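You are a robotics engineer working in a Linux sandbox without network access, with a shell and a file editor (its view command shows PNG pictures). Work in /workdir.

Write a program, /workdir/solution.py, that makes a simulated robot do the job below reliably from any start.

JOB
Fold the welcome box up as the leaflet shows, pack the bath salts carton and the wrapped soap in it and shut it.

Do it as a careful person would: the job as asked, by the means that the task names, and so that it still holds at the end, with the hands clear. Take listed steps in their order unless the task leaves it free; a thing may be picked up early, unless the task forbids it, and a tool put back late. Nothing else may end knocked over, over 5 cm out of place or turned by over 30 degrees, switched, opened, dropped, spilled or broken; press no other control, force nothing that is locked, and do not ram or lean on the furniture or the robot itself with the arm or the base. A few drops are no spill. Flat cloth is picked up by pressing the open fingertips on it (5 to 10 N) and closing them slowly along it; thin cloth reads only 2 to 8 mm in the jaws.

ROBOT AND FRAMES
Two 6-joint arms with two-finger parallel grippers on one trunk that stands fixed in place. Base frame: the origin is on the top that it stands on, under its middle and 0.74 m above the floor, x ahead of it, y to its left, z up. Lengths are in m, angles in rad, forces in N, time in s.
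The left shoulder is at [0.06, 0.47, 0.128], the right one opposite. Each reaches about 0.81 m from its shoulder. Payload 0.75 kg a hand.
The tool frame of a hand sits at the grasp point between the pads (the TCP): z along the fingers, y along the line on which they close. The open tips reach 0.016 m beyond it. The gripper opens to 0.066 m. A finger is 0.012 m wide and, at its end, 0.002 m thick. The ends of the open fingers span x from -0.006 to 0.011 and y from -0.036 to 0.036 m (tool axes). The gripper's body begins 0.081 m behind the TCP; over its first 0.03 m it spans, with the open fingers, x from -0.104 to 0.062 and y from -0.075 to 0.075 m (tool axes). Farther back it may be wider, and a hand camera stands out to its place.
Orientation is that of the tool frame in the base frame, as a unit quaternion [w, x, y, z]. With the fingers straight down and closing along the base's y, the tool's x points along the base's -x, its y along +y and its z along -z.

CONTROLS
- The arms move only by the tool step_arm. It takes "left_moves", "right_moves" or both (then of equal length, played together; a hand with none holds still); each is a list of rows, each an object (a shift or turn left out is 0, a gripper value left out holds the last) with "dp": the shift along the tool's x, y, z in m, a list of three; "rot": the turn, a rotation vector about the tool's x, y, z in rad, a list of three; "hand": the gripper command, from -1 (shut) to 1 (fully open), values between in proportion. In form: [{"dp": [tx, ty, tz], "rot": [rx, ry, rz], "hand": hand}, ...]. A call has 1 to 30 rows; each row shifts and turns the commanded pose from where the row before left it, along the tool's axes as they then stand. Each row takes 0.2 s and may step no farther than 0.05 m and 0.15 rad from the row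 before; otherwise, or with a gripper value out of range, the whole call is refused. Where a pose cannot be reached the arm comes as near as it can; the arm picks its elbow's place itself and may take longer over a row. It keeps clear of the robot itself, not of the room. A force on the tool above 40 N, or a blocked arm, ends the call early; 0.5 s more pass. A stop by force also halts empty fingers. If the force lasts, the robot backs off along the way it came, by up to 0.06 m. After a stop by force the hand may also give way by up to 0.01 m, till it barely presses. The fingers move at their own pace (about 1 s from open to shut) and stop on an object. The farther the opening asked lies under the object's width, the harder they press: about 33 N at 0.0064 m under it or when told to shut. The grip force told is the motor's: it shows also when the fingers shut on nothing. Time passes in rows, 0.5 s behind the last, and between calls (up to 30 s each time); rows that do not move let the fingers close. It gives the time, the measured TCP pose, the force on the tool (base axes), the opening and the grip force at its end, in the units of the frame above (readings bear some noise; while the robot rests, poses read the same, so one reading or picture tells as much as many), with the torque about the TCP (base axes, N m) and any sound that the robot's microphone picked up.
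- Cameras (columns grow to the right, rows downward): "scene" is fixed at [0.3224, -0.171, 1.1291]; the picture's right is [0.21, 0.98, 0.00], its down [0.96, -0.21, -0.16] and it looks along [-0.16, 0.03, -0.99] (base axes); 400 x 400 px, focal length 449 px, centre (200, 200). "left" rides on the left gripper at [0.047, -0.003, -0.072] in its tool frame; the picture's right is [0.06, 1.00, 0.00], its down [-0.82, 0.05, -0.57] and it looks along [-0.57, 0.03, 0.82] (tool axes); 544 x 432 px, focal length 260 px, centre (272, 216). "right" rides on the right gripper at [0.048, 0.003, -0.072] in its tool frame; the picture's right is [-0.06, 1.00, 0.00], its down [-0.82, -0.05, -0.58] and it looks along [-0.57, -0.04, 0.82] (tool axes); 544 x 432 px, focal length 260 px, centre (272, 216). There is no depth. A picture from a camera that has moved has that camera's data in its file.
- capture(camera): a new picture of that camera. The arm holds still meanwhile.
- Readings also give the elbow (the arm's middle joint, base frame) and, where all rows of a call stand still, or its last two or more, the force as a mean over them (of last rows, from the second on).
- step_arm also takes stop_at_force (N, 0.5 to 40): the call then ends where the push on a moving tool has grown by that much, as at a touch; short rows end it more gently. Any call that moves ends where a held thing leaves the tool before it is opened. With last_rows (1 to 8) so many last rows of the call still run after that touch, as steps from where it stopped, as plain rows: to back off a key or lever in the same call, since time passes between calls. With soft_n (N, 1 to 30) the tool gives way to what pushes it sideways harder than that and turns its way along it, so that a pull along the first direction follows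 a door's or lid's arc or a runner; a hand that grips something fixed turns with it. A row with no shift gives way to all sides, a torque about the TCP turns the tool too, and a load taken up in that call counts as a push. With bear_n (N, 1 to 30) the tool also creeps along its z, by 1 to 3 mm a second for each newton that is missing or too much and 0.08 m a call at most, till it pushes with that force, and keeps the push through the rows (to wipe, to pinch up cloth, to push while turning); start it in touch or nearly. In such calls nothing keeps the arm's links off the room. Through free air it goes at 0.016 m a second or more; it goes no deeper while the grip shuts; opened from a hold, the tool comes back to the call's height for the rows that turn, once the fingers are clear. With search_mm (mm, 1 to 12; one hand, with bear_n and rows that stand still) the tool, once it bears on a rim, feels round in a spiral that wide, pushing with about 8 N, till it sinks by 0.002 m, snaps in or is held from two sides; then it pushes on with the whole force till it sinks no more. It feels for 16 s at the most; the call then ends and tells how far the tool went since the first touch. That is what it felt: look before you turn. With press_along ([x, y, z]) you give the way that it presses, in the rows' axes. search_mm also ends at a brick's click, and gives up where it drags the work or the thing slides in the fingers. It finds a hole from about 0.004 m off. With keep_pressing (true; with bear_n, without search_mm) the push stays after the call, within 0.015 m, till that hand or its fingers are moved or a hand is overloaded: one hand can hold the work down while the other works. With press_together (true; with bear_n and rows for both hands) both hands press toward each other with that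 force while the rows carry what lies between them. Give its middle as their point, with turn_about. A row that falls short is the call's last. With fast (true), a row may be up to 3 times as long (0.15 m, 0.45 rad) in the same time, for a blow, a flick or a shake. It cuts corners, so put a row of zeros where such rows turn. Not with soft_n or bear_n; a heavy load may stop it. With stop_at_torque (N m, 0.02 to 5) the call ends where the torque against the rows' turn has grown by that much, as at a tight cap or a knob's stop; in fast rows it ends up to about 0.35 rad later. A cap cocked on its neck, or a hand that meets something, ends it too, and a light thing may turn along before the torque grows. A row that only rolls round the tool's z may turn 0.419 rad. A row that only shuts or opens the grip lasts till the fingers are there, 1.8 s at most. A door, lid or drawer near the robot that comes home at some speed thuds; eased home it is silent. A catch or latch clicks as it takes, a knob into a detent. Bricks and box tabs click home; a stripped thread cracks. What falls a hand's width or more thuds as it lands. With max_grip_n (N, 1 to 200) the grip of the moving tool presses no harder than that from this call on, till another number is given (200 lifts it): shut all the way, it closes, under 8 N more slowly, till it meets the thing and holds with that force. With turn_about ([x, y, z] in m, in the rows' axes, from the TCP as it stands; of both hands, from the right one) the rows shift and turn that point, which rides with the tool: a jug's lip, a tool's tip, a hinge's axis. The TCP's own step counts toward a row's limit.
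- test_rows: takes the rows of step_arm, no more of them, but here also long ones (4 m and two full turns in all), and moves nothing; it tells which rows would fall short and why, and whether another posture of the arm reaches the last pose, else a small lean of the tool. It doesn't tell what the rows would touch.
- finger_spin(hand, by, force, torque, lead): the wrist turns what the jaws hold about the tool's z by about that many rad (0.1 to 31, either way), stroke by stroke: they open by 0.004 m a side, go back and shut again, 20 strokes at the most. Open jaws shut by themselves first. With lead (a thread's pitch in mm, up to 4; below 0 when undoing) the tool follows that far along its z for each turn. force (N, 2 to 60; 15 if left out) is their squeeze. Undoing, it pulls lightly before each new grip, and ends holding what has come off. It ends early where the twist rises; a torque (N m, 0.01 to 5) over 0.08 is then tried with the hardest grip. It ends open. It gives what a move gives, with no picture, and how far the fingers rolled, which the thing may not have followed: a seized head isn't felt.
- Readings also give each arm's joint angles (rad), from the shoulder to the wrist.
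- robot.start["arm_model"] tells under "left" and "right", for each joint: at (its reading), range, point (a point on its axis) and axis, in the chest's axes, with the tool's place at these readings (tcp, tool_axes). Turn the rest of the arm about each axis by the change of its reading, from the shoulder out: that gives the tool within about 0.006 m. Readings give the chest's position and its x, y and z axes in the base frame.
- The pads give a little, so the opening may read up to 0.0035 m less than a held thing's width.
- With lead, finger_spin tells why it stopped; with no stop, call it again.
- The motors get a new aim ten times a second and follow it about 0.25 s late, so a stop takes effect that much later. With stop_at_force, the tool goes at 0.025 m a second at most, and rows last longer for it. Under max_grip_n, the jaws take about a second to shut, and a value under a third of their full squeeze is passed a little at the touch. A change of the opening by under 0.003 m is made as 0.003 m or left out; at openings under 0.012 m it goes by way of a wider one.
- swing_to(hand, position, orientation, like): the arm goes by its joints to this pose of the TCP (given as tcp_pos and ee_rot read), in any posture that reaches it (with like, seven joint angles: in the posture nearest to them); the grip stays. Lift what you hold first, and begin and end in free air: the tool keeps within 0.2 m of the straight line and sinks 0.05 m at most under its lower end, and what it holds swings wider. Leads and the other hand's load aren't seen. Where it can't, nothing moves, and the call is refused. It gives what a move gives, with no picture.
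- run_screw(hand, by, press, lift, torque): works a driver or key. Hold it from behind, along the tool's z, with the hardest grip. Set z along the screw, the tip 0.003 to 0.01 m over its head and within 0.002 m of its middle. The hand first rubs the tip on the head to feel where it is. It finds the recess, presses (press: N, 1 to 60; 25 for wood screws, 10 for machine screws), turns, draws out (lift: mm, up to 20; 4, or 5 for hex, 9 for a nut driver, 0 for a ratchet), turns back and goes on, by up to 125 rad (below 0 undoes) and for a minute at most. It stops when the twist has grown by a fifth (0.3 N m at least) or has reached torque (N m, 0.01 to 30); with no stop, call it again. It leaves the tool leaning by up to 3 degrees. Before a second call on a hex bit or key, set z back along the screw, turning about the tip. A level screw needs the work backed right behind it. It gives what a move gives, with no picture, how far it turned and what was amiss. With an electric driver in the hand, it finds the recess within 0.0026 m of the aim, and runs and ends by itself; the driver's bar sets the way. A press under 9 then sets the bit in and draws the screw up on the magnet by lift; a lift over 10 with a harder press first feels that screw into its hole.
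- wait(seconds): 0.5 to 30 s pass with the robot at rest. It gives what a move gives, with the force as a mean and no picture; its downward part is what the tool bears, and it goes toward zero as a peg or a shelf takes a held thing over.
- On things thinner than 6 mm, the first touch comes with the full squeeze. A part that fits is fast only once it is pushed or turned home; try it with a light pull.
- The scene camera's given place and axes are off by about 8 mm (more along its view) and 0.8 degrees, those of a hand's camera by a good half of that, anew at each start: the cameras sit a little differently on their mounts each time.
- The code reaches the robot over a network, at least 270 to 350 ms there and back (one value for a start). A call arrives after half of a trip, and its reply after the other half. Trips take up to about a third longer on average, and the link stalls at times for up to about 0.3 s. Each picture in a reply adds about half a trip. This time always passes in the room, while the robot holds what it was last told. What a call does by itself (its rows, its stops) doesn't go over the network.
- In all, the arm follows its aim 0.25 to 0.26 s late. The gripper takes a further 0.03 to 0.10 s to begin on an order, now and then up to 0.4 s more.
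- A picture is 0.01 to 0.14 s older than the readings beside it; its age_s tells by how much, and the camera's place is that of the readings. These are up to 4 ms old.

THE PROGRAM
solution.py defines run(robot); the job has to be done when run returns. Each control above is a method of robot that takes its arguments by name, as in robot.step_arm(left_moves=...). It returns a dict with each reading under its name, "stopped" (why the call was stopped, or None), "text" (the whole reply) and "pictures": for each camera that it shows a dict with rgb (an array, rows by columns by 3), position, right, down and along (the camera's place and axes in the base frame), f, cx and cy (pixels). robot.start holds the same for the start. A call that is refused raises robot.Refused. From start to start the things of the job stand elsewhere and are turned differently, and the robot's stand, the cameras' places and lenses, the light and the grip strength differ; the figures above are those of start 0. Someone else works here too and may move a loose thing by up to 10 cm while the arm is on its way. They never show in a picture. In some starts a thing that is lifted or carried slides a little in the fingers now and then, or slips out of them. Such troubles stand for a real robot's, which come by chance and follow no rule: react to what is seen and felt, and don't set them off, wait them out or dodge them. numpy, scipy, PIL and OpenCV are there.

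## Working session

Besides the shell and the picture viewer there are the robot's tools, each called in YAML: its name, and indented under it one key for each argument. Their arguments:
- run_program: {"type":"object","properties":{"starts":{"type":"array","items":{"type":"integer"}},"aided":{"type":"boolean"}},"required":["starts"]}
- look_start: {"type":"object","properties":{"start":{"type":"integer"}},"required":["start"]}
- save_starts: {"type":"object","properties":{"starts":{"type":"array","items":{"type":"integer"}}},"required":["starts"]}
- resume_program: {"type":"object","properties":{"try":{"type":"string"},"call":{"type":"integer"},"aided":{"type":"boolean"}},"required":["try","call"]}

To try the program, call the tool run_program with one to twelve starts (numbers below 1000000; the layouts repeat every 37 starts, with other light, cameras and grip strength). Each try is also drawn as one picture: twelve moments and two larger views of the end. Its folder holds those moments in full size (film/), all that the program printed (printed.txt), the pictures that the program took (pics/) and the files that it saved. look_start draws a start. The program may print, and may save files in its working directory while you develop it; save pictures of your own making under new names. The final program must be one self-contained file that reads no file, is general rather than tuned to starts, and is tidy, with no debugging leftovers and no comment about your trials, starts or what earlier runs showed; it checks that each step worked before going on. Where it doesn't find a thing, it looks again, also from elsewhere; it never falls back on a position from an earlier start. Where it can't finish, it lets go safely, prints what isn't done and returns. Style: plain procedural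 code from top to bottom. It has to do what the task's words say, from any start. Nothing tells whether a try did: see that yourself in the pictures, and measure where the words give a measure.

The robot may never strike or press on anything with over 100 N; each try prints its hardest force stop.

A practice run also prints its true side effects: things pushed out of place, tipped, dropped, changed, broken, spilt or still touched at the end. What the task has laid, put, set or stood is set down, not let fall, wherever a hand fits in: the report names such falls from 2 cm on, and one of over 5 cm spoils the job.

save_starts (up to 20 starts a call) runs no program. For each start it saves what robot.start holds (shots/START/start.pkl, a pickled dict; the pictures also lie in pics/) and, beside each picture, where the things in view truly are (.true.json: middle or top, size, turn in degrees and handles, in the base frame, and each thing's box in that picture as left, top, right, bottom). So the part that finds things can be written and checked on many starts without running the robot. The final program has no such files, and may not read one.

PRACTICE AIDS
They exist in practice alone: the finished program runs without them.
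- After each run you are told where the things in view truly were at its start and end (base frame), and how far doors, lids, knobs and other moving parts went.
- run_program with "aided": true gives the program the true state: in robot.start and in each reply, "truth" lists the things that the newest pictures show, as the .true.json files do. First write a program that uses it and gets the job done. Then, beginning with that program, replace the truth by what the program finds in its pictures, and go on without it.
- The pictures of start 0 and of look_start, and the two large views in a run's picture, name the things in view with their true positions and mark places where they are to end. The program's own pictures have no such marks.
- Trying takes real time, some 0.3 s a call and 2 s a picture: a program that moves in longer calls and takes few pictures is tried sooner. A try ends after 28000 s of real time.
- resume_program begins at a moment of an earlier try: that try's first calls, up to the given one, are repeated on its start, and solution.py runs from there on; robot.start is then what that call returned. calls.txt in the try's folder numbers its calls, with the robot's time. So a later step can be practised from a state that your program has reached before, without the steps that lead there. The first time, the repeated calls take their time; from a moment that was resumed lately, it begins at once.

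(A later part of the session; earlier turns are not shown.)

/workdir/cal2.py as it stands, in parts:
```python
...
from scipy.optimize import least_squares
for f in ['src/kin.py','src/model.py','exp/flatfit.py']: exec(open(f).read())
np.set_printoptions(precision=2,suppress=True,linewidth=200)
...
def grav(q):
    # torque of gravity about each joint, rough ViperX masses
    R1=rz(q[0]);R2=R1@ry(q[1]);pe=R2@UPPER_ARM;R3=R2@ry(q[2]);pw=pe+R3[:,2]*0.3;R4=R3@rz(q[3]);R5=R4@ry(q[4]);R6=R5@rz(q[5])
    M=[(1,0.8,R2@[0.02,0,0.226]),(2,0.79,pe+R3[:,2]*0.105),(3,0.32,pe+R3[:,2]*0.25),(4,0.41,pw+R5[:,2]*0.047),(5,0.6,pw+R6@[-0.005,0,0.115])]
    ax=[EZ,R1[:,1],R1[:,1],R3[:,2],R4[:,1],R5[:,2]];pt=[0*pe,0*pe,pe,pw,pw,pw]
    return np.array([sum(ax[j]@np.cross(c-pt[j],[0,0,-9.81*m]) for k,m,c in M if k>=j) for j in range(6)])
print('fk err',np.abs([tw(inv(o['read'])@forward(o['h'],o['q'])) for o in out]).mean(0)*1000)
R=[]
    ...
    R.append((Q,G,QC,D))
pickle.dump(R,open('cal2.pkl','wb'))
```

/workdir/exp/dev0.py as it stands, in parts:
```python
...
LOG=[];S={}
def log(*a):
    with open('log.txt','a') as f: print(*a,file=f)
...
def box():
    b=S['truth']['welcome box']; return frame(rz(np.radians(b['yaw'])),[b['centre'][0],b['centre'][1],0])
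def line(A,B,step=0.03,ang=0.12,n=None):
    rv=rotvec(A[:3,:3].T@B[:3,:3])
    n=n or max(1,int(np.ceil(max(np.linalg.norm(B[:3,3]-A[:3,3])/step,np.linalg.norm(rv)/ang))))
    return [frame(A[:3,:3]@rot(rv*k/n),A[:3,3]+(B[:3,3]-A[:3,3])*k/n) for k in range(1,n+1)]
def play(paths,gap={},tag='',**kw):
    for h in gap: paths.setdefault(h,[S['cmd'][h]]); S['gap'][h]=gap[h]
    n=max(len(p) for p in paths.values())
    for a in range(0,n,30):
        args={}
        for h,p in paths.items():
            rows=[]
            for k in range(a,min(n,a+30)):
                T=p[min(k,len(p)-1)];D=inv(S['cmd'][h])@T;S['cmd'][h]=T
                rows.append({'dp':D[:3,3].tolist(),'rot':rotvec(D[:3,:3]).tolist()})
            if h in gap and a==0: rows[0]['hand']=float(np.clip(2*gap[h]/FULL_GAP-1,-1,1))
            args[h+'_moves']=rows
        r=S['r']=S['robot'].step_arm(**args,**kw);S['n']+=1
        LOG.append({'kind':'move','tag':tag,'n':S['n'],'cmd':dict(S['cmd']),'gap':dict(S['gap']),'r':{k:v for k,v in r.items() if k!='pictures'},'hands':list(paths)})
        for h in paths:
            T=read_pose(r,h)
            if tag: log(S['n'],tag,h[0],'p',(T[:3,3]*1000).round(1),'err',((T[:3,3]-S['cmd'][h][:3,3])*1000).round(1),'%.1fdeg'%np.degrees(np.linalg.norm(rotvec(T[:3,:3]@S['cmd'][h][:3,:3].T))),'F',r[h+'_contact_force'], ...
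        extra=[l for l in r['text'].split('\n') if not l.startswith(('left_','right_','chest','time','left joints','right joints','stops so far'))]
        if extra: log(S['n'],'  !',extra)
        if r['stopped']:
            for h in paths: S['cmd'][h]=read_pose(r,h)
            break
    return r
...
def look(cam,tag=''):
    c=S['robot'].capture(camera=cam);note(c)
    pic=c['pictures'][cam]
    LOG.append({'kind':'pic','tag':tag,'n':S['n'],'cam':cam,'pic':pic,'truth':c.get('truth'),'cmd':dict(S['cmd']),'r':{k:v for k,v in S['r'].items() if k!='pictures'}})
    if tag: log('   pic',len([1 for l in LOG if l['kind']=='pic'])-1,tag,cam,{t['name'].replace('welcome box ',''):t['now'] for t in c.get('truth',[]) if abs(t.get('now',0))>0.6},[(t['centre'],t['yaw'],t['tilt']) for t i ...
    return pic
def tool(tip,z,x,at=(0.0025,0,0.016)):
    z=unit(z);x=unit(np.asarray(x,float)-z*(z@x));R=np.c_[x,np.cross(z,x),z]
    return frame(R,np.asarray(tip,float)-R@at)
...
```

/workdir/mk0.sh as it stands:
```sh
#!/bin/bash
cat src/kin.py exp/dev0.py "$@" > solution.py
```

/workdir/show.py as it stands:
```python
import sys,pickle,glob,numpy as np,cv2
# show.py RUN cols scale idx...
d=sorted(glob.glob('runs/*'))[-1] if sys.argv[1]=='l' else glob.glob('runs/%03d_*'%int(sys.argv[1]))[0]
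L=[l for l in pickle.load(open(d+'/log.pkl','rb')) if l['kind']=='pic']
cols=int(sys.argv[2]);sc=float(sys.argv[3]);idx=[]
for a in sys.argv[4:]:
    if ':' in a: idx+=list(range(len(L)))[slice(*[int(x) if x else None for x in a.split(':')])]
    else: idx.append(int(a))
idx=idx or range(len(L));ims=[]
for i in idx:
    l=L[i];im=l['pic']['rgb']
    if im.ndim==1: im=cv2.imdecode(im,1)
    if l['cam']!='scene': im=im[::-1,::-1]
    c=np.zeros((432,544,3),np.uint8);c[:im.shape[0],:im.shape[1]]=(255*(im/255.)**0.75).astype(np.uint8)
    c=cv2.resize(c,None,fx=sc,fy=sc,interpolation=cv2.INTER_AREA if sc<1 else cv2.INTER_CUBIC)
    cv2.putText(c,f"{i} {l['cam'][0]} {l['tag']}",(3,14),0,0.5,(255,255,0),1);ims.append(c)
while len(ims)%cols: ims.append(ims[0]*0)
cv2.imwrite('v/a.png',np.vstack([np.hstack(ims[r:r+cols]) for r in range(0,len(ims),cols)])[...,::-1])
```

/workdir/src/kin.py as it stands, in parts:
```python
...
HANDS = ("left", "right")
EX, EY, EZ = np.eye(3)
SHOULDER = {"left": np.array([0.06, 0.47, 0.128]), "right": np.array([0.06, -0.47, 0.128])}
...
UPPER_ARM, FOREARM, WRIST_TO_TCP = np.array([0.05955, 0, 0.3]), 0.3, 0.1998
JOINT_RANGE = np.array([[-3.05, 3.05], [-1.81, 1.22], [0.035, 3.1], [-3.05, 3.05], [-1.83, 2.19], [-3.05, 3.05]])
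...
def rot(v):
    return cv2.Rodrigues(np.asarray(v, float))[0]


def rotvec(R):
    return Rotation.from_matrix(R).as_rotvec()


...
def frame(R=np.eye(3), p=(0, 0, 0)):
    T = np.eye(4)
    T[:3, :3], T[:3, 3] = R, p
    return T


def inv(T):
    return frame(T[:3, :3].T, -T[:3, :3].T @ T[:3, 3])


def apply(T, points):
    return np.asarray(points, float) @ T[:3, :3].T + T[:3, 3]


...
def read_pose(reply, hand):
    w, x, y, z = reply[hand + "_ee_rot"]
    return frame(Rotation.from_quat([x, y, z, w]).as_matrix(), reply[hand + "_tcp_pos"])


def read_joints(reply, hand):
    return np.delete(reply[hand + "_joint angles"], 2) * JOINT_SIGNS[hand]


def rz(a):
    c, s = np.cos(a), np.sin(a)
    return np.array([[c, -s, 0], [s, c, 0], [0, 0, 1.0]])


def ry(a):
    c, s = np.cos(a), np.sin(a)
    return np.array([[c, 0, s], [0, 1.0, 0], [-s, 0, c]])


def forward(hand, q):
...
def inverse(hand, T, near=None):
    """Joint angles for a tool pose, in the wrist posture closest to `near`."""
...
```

run_program:
  starts: [0]

```text
start 0: the program ran to its end; ended at 239 s after 153 calls; force stops 0; side effects: none; picture: runs/009_start0/film.png
truly, at the start (base frame, m): welcome box middle [0.183, -0.03, 0.001], turned 121.0 degrees; bath salts carton middle [0.207, -0.296, 0.009], turned -178.0 degrees; welcome box inside top [0.18, -0.032, 0.002], turned 121.0 degrees; wrapped soap middle [0.03, -0.296, 0.009], turned -167.0 degrees; welcome box left inner wall middle [0.272, -0.181, 0.001], turned to 0.0 degrees (shut 90.0, open 0.0); welcome box left wall top middle [0.257, -0.155, 0.001], turned to 0.0 degrees (shut 90.0, open 0.0)
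truly, at the end (base frame, m): welcome box middle [0.183, -0.03, 0.001], turned 121.0 degrees; bath salts carton middle [0.207, -0.296, 0.009], turned -178.0 degrees; welcome box inside top [0.18, -0.032, 0.002], turned 121.0 degrees; wrapped soap middle [0.03, -0.296, 0.009], turned -167.0 degrees; welcome box left wall top middle [0.257, -0.155, 0.001], turned to 0.0 degrees (shut 90.0, open 0.0); welcome box left outer wall middle [0.241, -0.129, 0.001], turned to -0.0 degrees (shut 90.0, open 0.0); welcome box left inner wall middle [0.272, -0.181, 0.001], turned to 0.0 degrees (shut 90.0, open 0.0); welcome box left front ear middle [0.309, -0.081, 0.001], turned to -0.0 degrees (shut 90.0, open 0.0); welcome box right front ear middle [0.2, 0.105, 0.001], turned to -0.0 degrees (shut 90.0, open 0.0); welcome box left back ear middle [0.167, -0.165, 0.001], turned to 0.0 degrees (shut 90.0, open 0.0); welcome box front wall middle [0.256, 0.013, 0.001], turned to 0.0 degrees (shut 90.0, open 0.0); welcome box right outer wall middle [0.125, 0.069, 0.001], turned to -0.0 degrees (shut 90.0, open 0.0); welcome box back wall middle [0.11, -0.073, 0.001], turned to -0.0 degrees (shut 90.0, open 0.0); welcome box right wall top middle [0.109, 0.095, 0.001], turned to 0.0 degrees (shut 90.0, open 0.0); welcome box left lid wing middle [0.087, -0.201, 0.001], turned to 0.0 degrees (shut 90.0, open 0.0); welcome box right inner wall middle [0.094, 0.121, 0.001], turned to 0.0 degrees (shut 90.0, open 0.0)
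truly, parts that move: welcome box left inner wall turns from 90 (shut) to 0 (open) degrees: 0 at the start, 0 to 0 on the way, 0 at the end; welcome box left wall top turns from 90 (shut) to 0 (open) degrees: 0 at the start, 0 to 0 on the way, 0 at the end; welcome box left outer wall turns from 90 (shut) to 0 (open) degrees: -0 at the start, -0 to -0 on the way, -0 at the end; welcome box right front ear turns from 90 (shut) to 0 (open) degrees: -0 at the start, -0 to -0 on the way, -0 at the end; welcome box left back ear turns from 90 (shut) to 0 (open) degrees: 0 at the start, 0 to 0 on the way, 0 at the end; welcome box left front ear turns from 90 (shut) to 0 (open) degrees: -0 at the start, -0 to -0 on the way, -0 at the end; welcome box right outer wall turns from 90 (shut) to 0 (open) degrees: -0 at the start, -0 to -0 on the way, -0 at the end; welcome box right wall top turns from 90 (shut) to 0 (open) degrees: 0 at the start, 0 to 0 on the way, 0 at the end
```

```bash
cd /workdir; cat > cal3.py <<'E'
import pickle,time,sys
from scipy.optimize import least_squares
for f in ['src/kin.py']: exec(open(f).read())
s=open('cal2.py').read();exec(s[s.index('def tw'):s.index("print('fk")])
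np.set_printoptions(precision=2,suppress=True,linewidth=200)
def jac(h,q):
    T=forward(h,q);return np.array([np.r_[(U:=forward(h,q+1e-6*e))[:3,3]-T[:3,3],rotvec(U[:3,:3]@T[:3,:3].T)]*1e6 for e in np.eye(6)]).T
L=pickle.load(open('runs/009_start0/log.pkl','rb'))
img=np.full((900,1800,3),255,np.uint8)
for hi,h in enumerate(HANDS):
    Q=np.array([read_joints(l['r'],h) for l in L]);QC=np.array([inverse(h,l['cmd'][h],q) for l,q in zip(L,Q)]);G=np.array([grav(q) for q in Q])
    TAU=np.array([jac(h,q).T@np.r_[l['r'][h+'_contact_force'],l['r'][h+'_torque']] for l,q in zip(L,Q)])
    for j in range(6):
        e=(Q-QC)[1:,j];dq=np.diff(Q[:,j]);m=abs(dq)>0.004
        A=np.c_[np.ones(len(e)),np.sign(dq),G[1:,j]];c=np.linalg.lstsq(A[m],e[m],rcond=1e-3)[0]
        k=np.linalg.lstsq(np.c_[e,A[:,0],A[:,2]],TAU[1:,j],rcond=1e-6)[0]
        print(h,j,'bias,dead,g',np.degrees(c),'res',np.degrees((e-A@c)[m].std()).round(3),'kp',k,'G',G[:,j].min().round(2),G[:,j].max().round(2))
        for i,(a,b) in enumerate(zip(dq,e)): cv2.circle(img,(int(j*300+150+np.clip(np.degrees(a)*40,-140,140)),int(hi*450+225-np.degrees(b)*100)),2,[(255,0,0),(0,150,0),(0,0,255)][min(2,(i+1)//51)],-1)
img[225]=img[675]=0;img[:,150::300]=0;img[125::450,::4]=0
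cv2.imwrite('v/a.png',img)
for Q,G,QC,D in pickle.load(open('cal2.pkl','rb')):
    print([ (np.degrees(D[:,j].std()).round(2).item(),np.degrees(np.polyfit(Q[:,j],D[:,j],1)[0]).round(2).item()) for j in range(6)])
E
python3 cal3.py
```

```text
left 0 bias,dead,g [-0.05 -0.14  0.  ] res 0.146 kp [18.34  0.01  0.  ] G 0.0 0.0
left 1 bias,dead,g [ 0.16 -0.61  0.05] res 0.204 kp [ 9.73  0.16 -0.02] G 3.98 7.91
left 2 bias,dead,g [-2.3  -0.41  0.59] res 0.184 kp [97.57  1.04 -0.3 ] G 3.78 4.44
left 3 bias,dead,g [ 1.14 -0.19 -0.27] res 0.3 kp [-0.02  0.02 -0.01] G -0.06 0.47
left 4 bias,dead,g [-0.12 -0.17 -0.26] res 0.268 kp [-14.54  -0.07   0.14] G -0.35 0.35
left 5 bias,dead,g [-0.36 -0.13 -4.59] res 0.339 kp [-0.35  0.    0.43] G -0.02 0.02
right 0 bias,dead,g [ 0.12 -0.13  0.  ] res 0.387 kp [ 5.49 -0.01  0.  ] G 0.0 0.0
right 1 bias,dead,g [-0.9  -0.57  0.28] res 0.298 kp [ 8.03  0.07 -0.01] G 3.88 8.01
right 2 bias,dead,g [-24.56  -0.29   5.79] res 1.24 kp [ 9.43  4.69 -1.11] G 3.86 4.46
right 3 bias,dead,g [-0.96 -0.25  0.82] res 0.631 kp [-1.1  -0.01  0.09] G -0.46 0.14
right 4 bias,dead,g [ 0.63 -0.22 -5.72] res 0.501 kp [-9.44  0.06 -1.14] G -0.32 0.32
right 5 bias,dead,g [ -0.52   2.36 337.71] res 29.269 kp [-0.   -0.    0.06] G -0.02 0.02
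[(0.18, -0.11), (0.08, 0.15), (0.17, 0.13), (0.32, -0.44), (0.17, -0.03), (0.35, 0.0)]
[(0.05, -0.02), (0.07, 0.05), (0.14, 0.09), (0.1, -0.06), (0.12, -0.03), (0.13, 0.01)]
[(0.08, 0.15), (0.11, -0.08), (0.16, -0.25), (0.09, -0.11), (0.16, -0.28), (0.11, 0.01)]
[(0.06, 0.19), (0.07, -0.04), (0.15, -0.05), (0.09, -0.0), (0.15, -0.14), (0.15, -0.01)]
```

View /workdir/v/a.png

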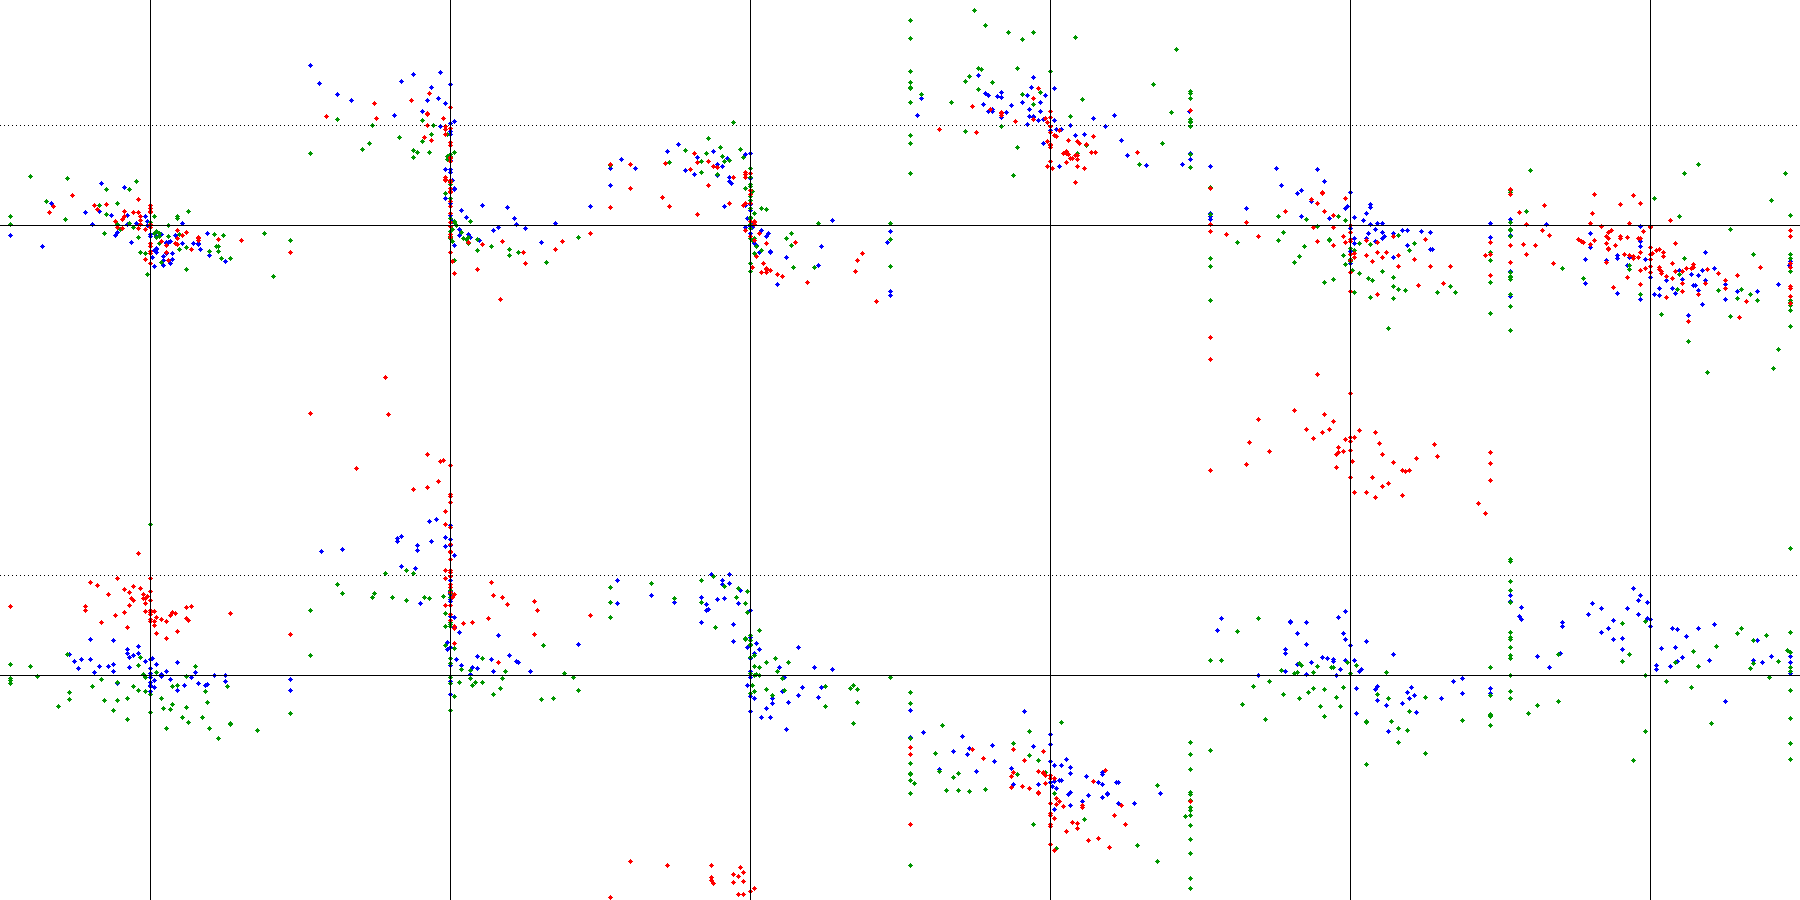

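```bash
cd /workdir; grep '!' runs/009_start0/log.txt | cut -c1-250 | head -5; cat > cal4.py <<'E'
exec(open('cal3.py').read().split("img=")[0])
for h,n in (('left',153),('right',100)):
    LL=L[:n];Q=np.array([inverse(h,read_pose(l['r'],h),read_joints(l['r'],h)) for l in LL]);Q2=np.array([read_joints(l['r'],h) for l in LL]);G=np.array([grav(q) for q in Q])
    print('read vs joints',np.degrees((Q-Q2).std(0)),np.degrees((Q-Q2).mean(0)));Q=Q2
    def sim(x):
        E=frame(rot(x[:3]),x[3:6]);QC=np.array([inverse(h,E@l['cmd'][h],q) for l,q in zip(LL,Q)])
        c=QC+G*x[6:12];return (np.clip(Q[:-1],c[1:]-x[12:18],c[1:]+x[12:18])-Q[1:]),QC
    s=least_squares(lambda x:np.r_[sim(x)[0].ravel()*500,x*10],np.r_[np.zeros(12),np.full(6,0.004)],loss='soft_l1');r,QC=sim(s.x)
    print(h,'E',np.degrees(s.x[:3]),s.x[3:6]*1000,'g',np.degrees(s.x[6:12]),'dead',np.degrees(s.x[12:]),'res',np.degrees(r.std(0)))
    print(' tip res mm',np.std([jac(h,q)[:3]@e for q,e in zip(Q[1:],r)],0)*1000)
for run in ['006_start12','007_start12']:
  L=[l for l in pickle.load(open(f'runs/{run}/log.pkl','rb')) if l['kind']=='move']
  for h in HANDS:
    LL=[l for l in L if h in l['hands'] and not l['r']['stopped']]
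    if len(LL)<8: continue
    Q=np.array([read_joints(l['r'],h) for l in LL]);QC=np.array([inverse(h,l['cmd'][h],q) for l,q in zip(LL,Q)])
    TAU=np.array([jac(h,q).T@np.r_[l['r'][h+'_contact_force'],l['r'][h+'_torque']] for l,q in zip(LL,Q)])
    print(run,h,[(round(np.polyfit((Q-QC)[:,j],TAU[:,j],1)[0]),np.corrcoef((Q-QC)[:,j],TAU[:,j])[0,1].round(2).item()) for j in range(6)])
E
python3 cal4.py
```

```text
102   ! ['right hand out of reach, approached as far as the arm can: row 2 (row 2: joint 6 at its end (1 is at the shoulder); short by 0.007 m and 0.017 rad)']
read vs joints [0.05 0.05 0.06 0.11 0.07 0.12] [ 0.01 -0.02 -0.   -0.03  0.01 -0.03]
left E [-0.11 -0.98 -0.02] [ 4.79 -1.17 -0.79] g [ 0.    0.1   0.14  0.77  0.32 -1.18] dead [0.15 0.61 0.43 0.21 0.18 0.17] res [0.13 0.14 0.15 0.24 0.19 0.3 ]
 tip res mm [0.68 0.7  0.91]
read vs joints [0.04 0.05 0.06 0.12 0.08 0.13] [-0.01 -0.01  0.    0.01  0.01  0.04]
right E [ 0.47 -1.14  0.04] [5.77 1.96 2.02] g [ 0.    0.18  0.19  1.42  0.32 -2.02] dead [0.11 0.52 0.49 0.22 0.21 0.16] res [0.14 0.16 0.15 0.28 0.22 0.34]
 tip res mm [0.78 0.7  1.  ]
006_start12 right [(54, 0.91), (151, 0.9), (128, 0.79), (31, 0.67), (109, 0.88), (9, 0.83)]
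007_start12 left [(67, 0.86), (145, 0.67), (125, 0.83), (29, 0.56), (64, 0.58), (8, 0.7)]
007_start12 right [(39, 0.66), (161, 0.76), (142, 0.77), (31, 0.58), (73, 0.73), (6, 0.85)]
```

```bash
cd /workdir; cat >> src/kin.py <<'E'


def arm_statics(hand, q):
    """The joints' axes and places, and the torque of the arm's own weight about each."""
    waist = rz(q[0])
    upper = waist @ ry(q[1])
    fore = upper @ ry(q[2])
    rolled = fore @ rz(q[3])
    tool_z = (rolled @ ry(q[4]))[:, 2]
    elbow = upper @ UPPER_ARM
    wrist = elbow + fore[:, 2] * FOREARM
    axes = np.array([EZ, waist[:, 1], waist[:, 1], fore[:, 2], rolled[:, 1], tool_z])
    places = np.array([0 * elbow, 0 * elbow, elbow, wrist, wrist, wrist])
    links = ((2, 0.8, 0.75 * elbow), (3, 1.1, elbow + 0.15 * fore[:, 2]), (5, 1.0, wrist + 0.09 * tool_z))
    torque = np.zeros(6)
    for joints, mass, centre in links:
        torque[:joints] += -9.81 * mass * np.cross(axes[:joints], centre - places[:joints])[:, 2]
    return axes, places + SHOULDER[hand], torque
E
cat > exp/dev1.py <<'E'
STIFF=np.array([50,200,170,50,60,9.])
CAL={'left':dict(off=np.radians([-1.76,0.29,0.21,4.13,-0.9,1.13])),'right':dict(off=np.radians([-0.33,-0.05,0.13,0.56,0.01,0.89]))}
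SAG=np.radians([0,0.1,0.05,0,0,0]);DEAD=np.radians([0.14,0.6,0.42,0.2,0.2,0.16])
raw_play=play
def sync():
    S['aim']={};S['s']={};S['F']={};S['trim']={}
    for h in HANDS:
        T=read_pose(S['r'],h);x,y,z,w=Rotation.from_matrix(T[:3,:3]).as_quat()
        S['r']=S['robot'].swing_to(hand=h,position=T[:3,3].tolist(),orientation=[w,x,y,z]);S['cmd'][h]=T;S['n']+=1
        S['aim'][h]=true_pose(h);S['s'][h]=np.zeros(6);S['F'][h]=np.zeros(3);S['trim'][h]=np.zeros(6)
def true_q(h): return inverse(h,read_pose(S['r'],h),read_joints(S['r'],h))+CAL[h]['off']
def true_pose(h): return forward(h,true_q(h))
def play(paths,gap={},tag='',F={},at=None,**kw):
    for h in list(gap)+list(F): paths.setdefault(h,[S['aim'][h]])
    cmds={}
    for h,path in paths.items():
        prev=inverse(h,S['aim'][h],true_q(h));out=[];F0=S['F'][h];F1=np.array(F.get(h,F0),float)
        for k,T in enumerate(path):
            q=inverse(h,T,prev);S['s'][h]=np.clip(S['s'][h]+(q-prev)/0.002,-1,1);prev=q
            ax,pl,g=arm_statics(h,q);f=F0+(F1-F0)*(k+1)/len(path)
            tau=np.cross(ax,apply(T,at if at is not None else [0.0025,0,0.016])-pl)@f
            qc=q-CAL[h]['off']-SAG*g+DEAD*S['s'][h]+tau/STIFF+S['trim'][h]
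            if (qc<JOINT_RANGE[:,0]).any() or (qc>JOINT_RANGE[:,1]).any() or q[2]<0.25: log('RANGE',h,tag,qc.round(2))
            out.append(forward(h,qc))
        S['aim'][h]=path[-1];S['F'][h]=F1;cmds[h]=out
    r=raw_play(cmds,gap,'',**kw)
    LOG[-1].update(aim=dict(S['aim']),s=dict(S['s']),F=dict(S['F']),tag=tag,trim=dict(S['trim']))
    for h in paths:
        T=true_pose(h);a=at if at is not None else [0.0025,0,0.016];Bi=inv(box())
        if tag: log(S['n'],tag,h[0],'tip',(apply(Bi@T,a)*1000).round(1),'err',(Bi[:3,:3]@(apply(T,a)-apply(S['aim'][h],a))*1000).round(1),'%.1fdeg'%np.degrees(np.linalg.norm(rotvec(T[:3,:3]@S['aim'][h][:3,:3].T))),'F',(Bi[:3,:3]@r[h+'_contact_force']).round(0),'gap',round(r[h+'_finger_gap']*1000,1),r[h+'_grasp_force'])
    return r
def go(h,T,step=0.03,gap=None,tag='',hold=0,ang=0.11,F=None,**kw):
    return play({h:line(S['aim'][h],T,step,ang)+[T]*hold},{} if gap is None else {h:gap},tag,{} if F is None else {h:F},**kw)
E
cat > exp/e6.py <<'E'
def peel(h,pivot,out,xdir,width,name,press=6):
    look(h);B=box();out=np.array(out,float)
    y=np.cross(-EZ,xdir);s=np.sign(y@out)   # outer finger is at s*y
    def P(tilt,z,half=0.033):
        a=np.radians(tilt);zz=-EZ*np.cos(a)+out*np.sin(a)
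        return B@tool([pivot[0],pivot[1],z],zz,np.array(xdir,float),at=(0.0025,-s*half,0.016))
    at=(0.0025,-s*0.033,0.016)
    go(h,P(-1.5,0.04),gap=0.066,tag=name+' over',at=at);go(h,P(-1.5,0.006),0.01,tag='near',at=at);go(h,P(-1.5,0.0016),0.002,tag='down',at=at)
    go(h,P(-1.5,0.0016),F=[0,0,-press],tag='press',at=(0.0025,-s*0.02,0.016));look(h,'down')
    for g in [0.063,0.060,0.057,0.054]:
        if g<width-0.0031: break
        go(h,P(-1.5,0.0016,g/2),gap=g,hold=2,tag='shut',at=(0.0025,-s*0.02,0.016));half=g/2
    look(h,'shut')
    for t in [0,1.5,3,6,12]:
        go(h,P(t,0.0016,half),ang=0.01,tag='roll%d'%t,at=(0.0025,-s*half,0.016));look(h,'roll%d'%t)
    go(h,P(12,0.05),0.01,F=[0,0,0]);go(h,P(0,0.09),gap=0.066);look(h,'off')
def main(robot):
    sync()
    peel('right',[-0.1405,0],[-1,0,0],[0,1,0],0.0628,'Linner')
    peel('right',[-0.075,-0.08],[-1,0,0],[0,1,0],0.060,'LFear')
    peel('right',[-0.04,-0.05],[0,-1,0],[-1,0,0],0.0628,'front')
E
sed -i 's/S\[.cmd.\]\[h\]=T$/D=frame(rot(rotvec(D[:3,:3]).round(3)),D[:3,3].round(4));S["cmd"][h]=S["cmd"][h]@D/' exp/dev0.py; grep -n "round(3)" exp/dev0.py; ./mk0.sh exp/dev1.py exp/e6.py
```

```text
29:                T=p[min(k,len(p)-1)];D=inv(S['cmd'][h])@T;D=frame(rot(rotvec(D[:3,:3]).round(3)),D[:3,3].round(4));S["cmd"][h]=S["cmd"][h]@D
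```

run_program:
  starts: [12]
  aided: true

```text
start 12: the program ran to its end; ended at 88 s after 69 calls; force stops 0; side effects: none; picture: runs/010_start12/film.png
truly, at the start (base frame, m): welcome box middle [0.215, 0.034, 0.001], turned 98.0 degrees; bath salts carton middle [0.115, -0.314, 0.009], turned -32.0 degrees; welcome box inside top [0.212, 0.034, 0.002], turned 98.0 degrees; wrapped soap middle [0.015, -0.176, 0.009], turned -127.0 degrees; welcome box left inner wall middle [0.24, -0.14, 0.001], turned to 0.0 degrees (shut 90.0, open 0.0); welcome box left wall top middle [0.236, -0.11, 0.001], turned to 0.0 degrees (shut 90.0, open 0.0); welcome box left outer wall middle [0.231, -0.079, 0.001], turned to -0.0 degrees (shut 90.0, open 0.0); welcome box right inner wall middle [0.191, 0.208, 0.001], turned to 0.0 degrees (shut 90.0, open 0.0); welcome box left front ear middle [0.313, -0.061, 0.001], turned to -0.0 degrees (shut 90.0, open 0.0); welcome box right front ear middle [0.283, 0.153, 0.001], turned to -0.0 degrees (shut 90.0, open 0.0); welcome box left back ear middle [0.148, -0.084, 0.001], turned to 0.0 degrees (shut 90.0, open 0.0); welcome box right wall top middle [0.195, 0.178, 0.001], turned to 0.0 degrees (shut 90.0, open 0.0)
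truly, at the end (base frame, m): welcome box middle [0.214, 0.031, 0.001], turned 97.0 degrees; bath salts carton middle [0.115, -0.314, 0.009], turned -32.0 degrees; welcome box inside top [0.21, 0.03, 0.002], turned 97.0 degrees; wrapped soap middle [0.015, -0.176, 0.009], turned -127.0 degrees; welcome box front wall middle [0.297, 0.041, 0.001], turned to 0.1 degrees (shut 90.0, open 0.0); welcome box left front ear middle [0.309, -0.066, 0.001], turned to 0.1 degrees (shut 90.0, open 0.0); welcome box left outer wall middle [0.228, -0.083, 0.001], turned to 0.1 degrees (shut 90.0, open 0.0); welcome box right front ear middle [0.283, 0.148, 0.001], turned to 0.1 degrees (shut 90.0, open 0.0); welcome box left inner wall middle [0.235, -0.143, 0.001], turned to 0.0 degrees (shut 90.0, open 0.0); welcome box right outer wall middle [0.2, 0.145, 0.001], turned to 0.0 degrees (shut 90.0, open 0.0); welcome box back wall middle [0.13, 0.021, 0.001], turned to -0.0 degrees (shut 90.0, open 0.0); welcome box left back ear middle [0.145, -0.086, 0.001], turned to 0.0 degrees (shut 90.0, open 0.0); welcome box right wall top middle [0.196, 0.175, 0.001], turned to 0.0 degrees (shut 90.0, open 0.0); welcome box right back ear middle [0.118, 0.128, 0.001], turned to 0.0 degrees (shut 90.0, open 0.0); welcome box right inner wall middle [0.192, 0.205, 0.001], turned to 0.0 degrees (shut 90.0, open 0.0); welcome box lid middle [0.047, 0.01, 0.001], turned to 0.0 degrees (shut 90.0, open 0.0)
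truly, parts that move: welcome box left inner wall turns from 90 (shut) to 0 (open) degrees: 0 at the start, 0 to 7.8 on the way, 0 at the end; welcome box left wall top turns from 90 (shut) to 0 (open) degrees: 0 at the start, -0.2 to 7.9 on the way, -0.1 at the end; welcome box left outer wall turns from 90 (shut) to 0 (open) degrees: -0 at the start, -0.1 to 0.1 on the way, 0.1 at the end; welcome box right inner wall turns from 90 (shut) to 0 (open) degrees: 0 at the start, 0 to 0 on the way, 0 at the end; welcome box left front ear turns from 90 (shut) to 0 (open) degrees: -0 at the start, -0 to 8.4 on the way, 0.1 at the end; welcome box right front ear turns from 90 (shut) to 0 (open) degrees: -0 at the start, -0 to 0.1 on the way, 0.1 at the end; welcome box left back ear turns from 90 (shut) to 0 (open) degrees: 0 at the start, 0 to 0 on the way, 0 at the end; welcome box right wall top turns from 90 (shut) to 0 (open) degrees: 0 at the start, 0 to 0 on the way, 0 at the end
```

```bash
cd /workdir; cat runs/010*/log.txt | sed 's/\[(\[.*//'; python3 show.py l 3 0.8 0 1 5 8 9 13 16 17 21
```

```text
3 Linner over r tip [-141.6    1.2   38.7] err [-1.1  1.2 -1.3] 0.7deg F [-2.  3. -0.] gap 66.0 0.0
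4 near r tip [-141.1    1.4    4.7] err [-0.6  1.4 -1.3] 0.5deg F [ 0. -0.  1.] gap 66.0 0.0
5 down r tip [-140.9    1.     1.8] err [-0.4  1.   0.2] 0.4deg F [-1. -0.  5.] gap 65.8 0.1
6 press r tip [-153.8    1.     1.3] err [-0.3  1.  -0. ] 0.2deg F [-1. -0. 18.] gap 65.5 0.1
   pic 1 down right {'left wall top': 1.1} 
7 shut r tip [-154.6    1.1    1.3] err [-1.6  0.9 -0. ] 0.5deg F [-7.  4. 15.] gap 65.3 0.0
8 shut r tip [-152.3    1.     1.5] err [-0.8  0.9  0.2] 0.3deg F [-3.  2. 12.] gap 61.2 2.8
   pic 2 shut right {'left wall top': 1.1} 
9 roll0 r tip [-141.6    0.8    1.6] err [-1.1  0.8  0. ] 0.1deg F [-3.  2. 14.] gap 61.2 2.9
   pic 3 roll0 right {'left inner wall': 0.8, 'left wall top': 1.8} 
10 roll1 r tip [-141.3    1.2    1.7] err [-0.8  1.2  0.1] 0.2deg F [-4.  3. 14.] gap 61.2 2.5
   pic 4 roll1 right {'left inner wall': 1.7, 'left wall top': 2.5} 
11 roll3 r tip [-142.1    1.     1.6] err [-0.6  0.9 -0. ] 0.1deg F [-4.  2. 14.] gap 61.2 2.9
   pic 5 roll3 right {'left inner wall': 2.6, 'left wall top': 3.3} 
12 roll6 r tip [-141.9    1.2    1.7] err [-0.5  1.   0.1] 0.3deg F [-4.  3. 14.] gap 61.0 2.2
   pic 6 roll6 right {'left inner wall': 4.5, 'left wall top': 4.9} 
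13 roll12 r tip [-141.8    1.3    2. ] err [-0.3  1.1  0.4] 0.3deg F [-3.  1. 13.] gap 61.0 1.3
   pic 7 roll12 right {'left inner wall': 7.8, 'left wall top': 7.9} 
   pic 8 off right {} 
16 LFear over r tip [-76.4 -78.7  38.7] err [-1.4  1.3 -1.3] 0.6deg F [-3.  3. -0.] gap 66.0 0.1
17 near r tip [-76.2 -78.4   5.8] err [-1.2  1.6 -0.2] 0.3deg F [ 1. -1.  2.] gap 66.0 0.1
18 down r tip [-75.9 -78.5   1.7] err [-0.9  1.5  0.1] 0.3deg F [1. 0. 5.] gap 65.8 0.0
19 press r tip [-88.9 -78.6   1.2] err [-0.9  1.4 -0.1] 0.2deg F [-1.  0. 13.] gap 66.0 0.1
   pic 10 down right {} 
20 shut r tip [-87.5 -78.8   1.3] err [-1.   1.2  0. ] 0.4deg F [-5.  4. 12.] gap 62.6 0.1
21 shut r tip [-86.1 -78.7   1.6] err [-1.1  1.3  0.3] 0.4deg F [-4.  2. 12.] gap 59.3 0.0
22 shut r tip [-85.9 -78.7   1.5] err [-2.4  1.3  0.2] 0.4deg F [-7.  4. 13.] gap 58.9 8.0
   pic 11 shut right {} 
23 roll0 r tip [-77.2 -77.8   1.8] err [-2.4  1.2  0.2] 0.5deg F [-6.  4. 14.] gap 58.9 7.5
   pic 12 roll0 right {'left front ear': 2.0} 
24 roll1 r tip [-77.1 -77.8   1.8] err [-2.3  1.2  0.2] 0.6deg F [-6.  5. 14.] gap 58.7 7.6
   pic 13 roll1 right {'left front ear': 3.4} 
25 roll3 r tip [-77.1 -77.9   1.8] err [-2.2  1.1  0.2] 0.6deg F [-6.  4. 14.] gap 58.7 7.0
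   pic 14 roll3 right {'left front ear': 5.2} 
26 roll6 r tip [-77.  -78.    1.9] err [-2.2  1.1  0.3] 0.5deg F [-6.  4. 13.] gap 58.4 7.3
   pic 15 roll6 right {'left front ear': 8.4} 
27 roll12 r tip [-75.9 -77.8   2. ] err [-1.   1.2  0.4] 0.4deg F [-4.  3. 12.] gap 55.7 0.1
   pic 16 roll12 right {} 
   pic 17 off right {} 
30 front over r tip [-40.2 -48.1  38.8] err [-0.2  1.9 -1.2] 0.6deg F [-5.  4. -1.] gap 66.0 0.1
31 near r tip [-39.7 -48.1   5.6] err [ 0.3  1.9 -0.4] 0.1deg F [ 1. -0.  2.] gap 66.0 0.1
32 down r tip [-40.2 -48.2   1.8] err [-0.2  1.8  0.2] 0.1deg F [-1. -0.  4.] gap 66.0 0.1
33 press r tip [-40.2 -61.1   1.3] err [-0.2  1.8  0. ] 0.1deg F [ 1. -1. 16.] gap 66.0 0.1
   pic 19 down right {} 
34 shut r tip [-40.1 -61.    1.3] err [-0.1  0.5  0. ] 0.1deg F [ 5. -5.  7.] gap 64.4 5.0
35 shut r tip [-40.4 -61.1   1.4] err [-0.4 -1.1  0.1] 0.1deg F [ 4. -3.  6.] gap 61.4 5.8
   pic 20 shut right {} 
36 roll0 r tip [-39.7 -51.6   1.8] err [-0.6 -0.9  0.2] 0.1deg F [ 7. -5.  8.] gap 61.4 6.1
   pic 21 roll0 right {'front wall': 2.2} 
37 roll1 r tip [-39.7 -51.6   1.7] err [-0.5 -0.9  0.1] 0.1deg F [ 6. -4. 10.] gap 61.4 5.9
   pic 22 roll1 right {'front wall': 4.1} 
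38 roll3 r tip [-39.6 -51.5   2. ] err [-0.5 -0.8  0.4] 0.1deg F [ 5. -4. 10.] gap 61.4 5.8
   pic 23 roll3 right {'front wall': 5.6} 
39 roll6 r tip [-39.7 -51.5   2.1] err [-0.6 -0.8  0.5] 0.2deg F [ 5. -4.  9.] gap 61.2 5.3
   pic 24 roll6 right {'front wall': 8.9} 
40 roll12 r tip [-39.8 -50.5   1.9] err [-0.7  0.2  0.3] 0.1deg F [ 5. -3. 10.] gap 59.1 0.1
   pic 25 roll12 right {} 
   pic 26 off right {} 
```

View /workdir/v/a.png

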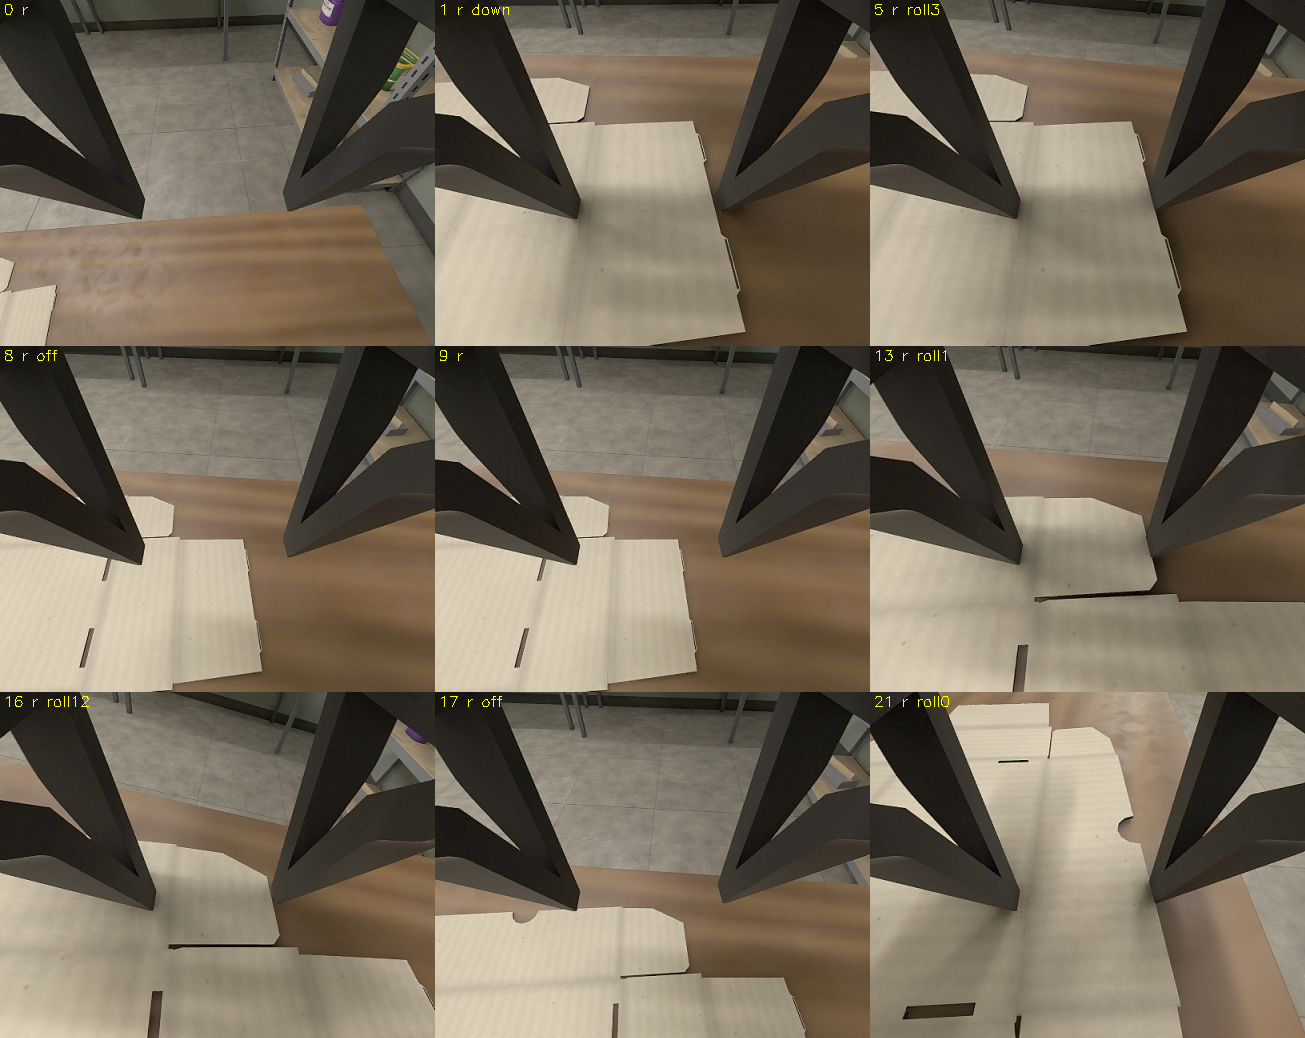

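```bash
cd /workdir; cat > exp/e7.py <<'E'
def peel(h,pivot,out,xdir,width,name,grip,press=6,tilts=(10,20,32,45),ang=0.04):
    look(h);B=box();out=np.array(out,float)
    y=np.cross(-EZ,xdir);s=np.sign(y@out)   # outer finger is at s*y
    def P(tilt,z,half=0.033):
        a=np.radians(tilt);zz=-EZ*np.cos(a)+out*np.sin(a)
        return B@tool([pivot[0],pivot[1],z],zz,np.array(xdir,float),at=(0.0025,-s*half,0.016))
    at=(0.0025,-s*0.033,0.016)
    go(h,P(-1.5,0.04),gap=0.066,at=at);go(h,P(-1.5,0.006),0.01,at=at);go(h,P(-1.5,0.0016),0.002,tag=name,at=at)
    go(h,P(-1.2,0.0016),F=[0,0,-press],at=at);half=width/2;at=(0.0025,-s*half,0.016)
    go(h,P(-1.2,0.0016,half),gap=0.045,hold=6,tag='shut',at=at,max_grip_n=grip)
    go(h,P(1,0.0016,half),ang=0.004,at=at)
    for t in tilts:
        go(h,P(t,0.0016,half),ang=ang,tag='roll%d'%t,at=at);look(h,'roll%d'%t)
        if S['r'][h+'_finger_gap']<0.05: break
    go(h,P(t,0.0016),gap=0.066,hold=3,F=[0,0,0],at=at);go(h,P(t,0.06),0.01);go(h,P(0,0.09));look(h,'off')
def main(robot):
    sync()
    peel('right',[-0.1405,0],[-1,0,0],[0,1,0],0.062,'Linner',3)
    peel('right',[-0.079,-0.08],[-1,0,0],[0,1,0],0.057,'LFear',3)
    peel('right',[-0.04,-0.052],[0,-1,0],[-1,0,0],0.061,'front',4)
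    peel('right',[-0.079,0.08],[-1,0,0],[0,1,0],0.057,'LBear',5,tilts=[45],ang=0.1)
    peel('right',[-0.04,-0.052],[0,-1,0],[-1,0,0],0.061,'front',6,tilts=[45],ang=0.1)
E
./mk0.sh exp/dev1.py exp/e7.py
```

```text
(no output)
```

run_program:
  starts: [12]
  aided: true

```text
start 12: the program ran to its end; ended at 125 s after 73 calls; force stops 0; side effects: none; picture: runs/011_start12/film.png
truly, at the start (base frame, m): welcome box middle [0.215, 0.034, 0.001], turned 98.0 degrees; bath salts carton middle [0.115, -0.314, 0.009], turned -32.0 degrees; welcome box inside top [0.212, 0.034, 0.002], turned 98.0 degrees; wrapped soap middle [0.015, -0.176, 0.009], turned -127.0 degrees; welcome box left inner wall middle [0.24, -0.14, 0.001], turned to 0.0 degrees (shut 90.0, open 0.0); welcome box left wall top middle [0.236, -0.11, 0.001], turned to 0.0 degrees (shut 90.0, open 0.0); welcome box left outer wall middle [0.231, -0.079, 0.001], turned to -0.0 degrees (shut 90.0, open 0.0); welcome box right inner wall middle [0.191, 0.208, 0.001], turned to 0.0 degrees (shut 90.0, open 0.0); welcome box left front ear middle [0.313, -0.061, 0.001], turned to -0.0 degrees (shut 90.0, open 0.0); welcome box right front ear middle [0.283, 0.153, 0.001], turned to -0.0 degrees (shut 90.0, open 0.0); welcome box left back ear middle [0.148, -0.084, 0.001], turned to 0.0 degrees (shut 90.0, open 0.0); welcome box right wall top middle [0.195, 0.178, 0.001], turned to 0.0 degrees (shut 90.0, open 0.0)
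truly, at the end (base frame, m): welcome box middle [0.217, 0.038, 0.001], turned 98.0 degrees; bath salts carton middle [0.115, -0.314, 0.009], turned -32.0 degrees; welcome box inside top [0.213, 0.037, 0.002], turned 98.0 degrees; wrapped soap middle [0.015, -0.176, 0.009], turned -127.0 degrees; welcome box front wall middle [0.3, 0.049, 0.001], turned to 0.5 degrees (shut 90.0, open 0.0); welcome box left front ear middle [0.314, -0.058, 0.001], turned to 0.3 degrees (shut 90.0, open 0.0); welcome box left outer wall middle [0.233, -0.076, 0.001], turned to 0.0 degrees (shut 90.0, open 0.0); welcome box right front ear middle [0.284, 0.156, 0.001], turned to 0.2 degrees (shut 90.0, open 0.0); welcome box left inner wall middle [0.241, -0.135, 0.008], turned to 14.8 degrees (shut 90.0, open 0.0); welcome box back wall middle [0.133, 0.026, 0.001], turned to -0.0 degrees (shut 90.0, open 0.0); welcome box right outer wall middle [0.201, 0.151, 0.001], turned to 0.0 degrees (shut 90.0, open 0.0); welcome box left back ear middle [0.15, -0.081, 0.001], turned to 0.2 degrees (shut 90.0, open 0.0); welcome box right wall top middle [0.197, 0.182, 0.001], turned to 0.0 degrees (shut 90.0, open 0.0); welcome box right back ear middle [0.12, 0.133, 0.001], turned to 0.1 degrees (shut 90.0, open 0.0); welcome box right inner wall middle [0.193, 0.212, 0.001], turned to 0.0 degrees (shut 90.0, open 0.0); welcome box lid middle [0.051, 0.015, 0.001], turned to 0.0 degrees (shut 90.0, open 0.0)
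truly, parts that move: welcome box left inner wall turns from 90 (shut) to 0 (open) degrees: 0 at the start, 0 to 22 on the way, 14.8 at the end; welcome box left wall top turns from 90 (shut) to 0 (open) degrees: 0 at the start, -0.9 to 13.7 on the way, -0.5 at the end; welcome box left outer wall turns from 90 (shut) to 0 (open) degrees: -0 at the start, -0.1 to 0.2 on the way, 0 at the end; welcome box right inner wall turns from 90 (shut) to 0 (open) degrees: 0 at the start, 0 to 0 on the way, 0 at the end; welcome box left front ear turns from 90 (shut) to 0 (open) degrees: -0 at the start, -0 to 2 on the way, 0.3 at the end; welcome box right front ear turns from 90 (shut) to 0 (open) degrees: -0 at the start, -0 to 0.2 on the way, 0.2 at the end; welcome box left back ear turns from 90 (shut) to 0 (open) degrees: 0 at the start, 0 to 2.5 on the way, 0.2 at the end; welcome box right wall top turns from 90 (shut) to 0 (open) degrees: 0 at the start, 0 to 0 on the way, 0 at the end
```

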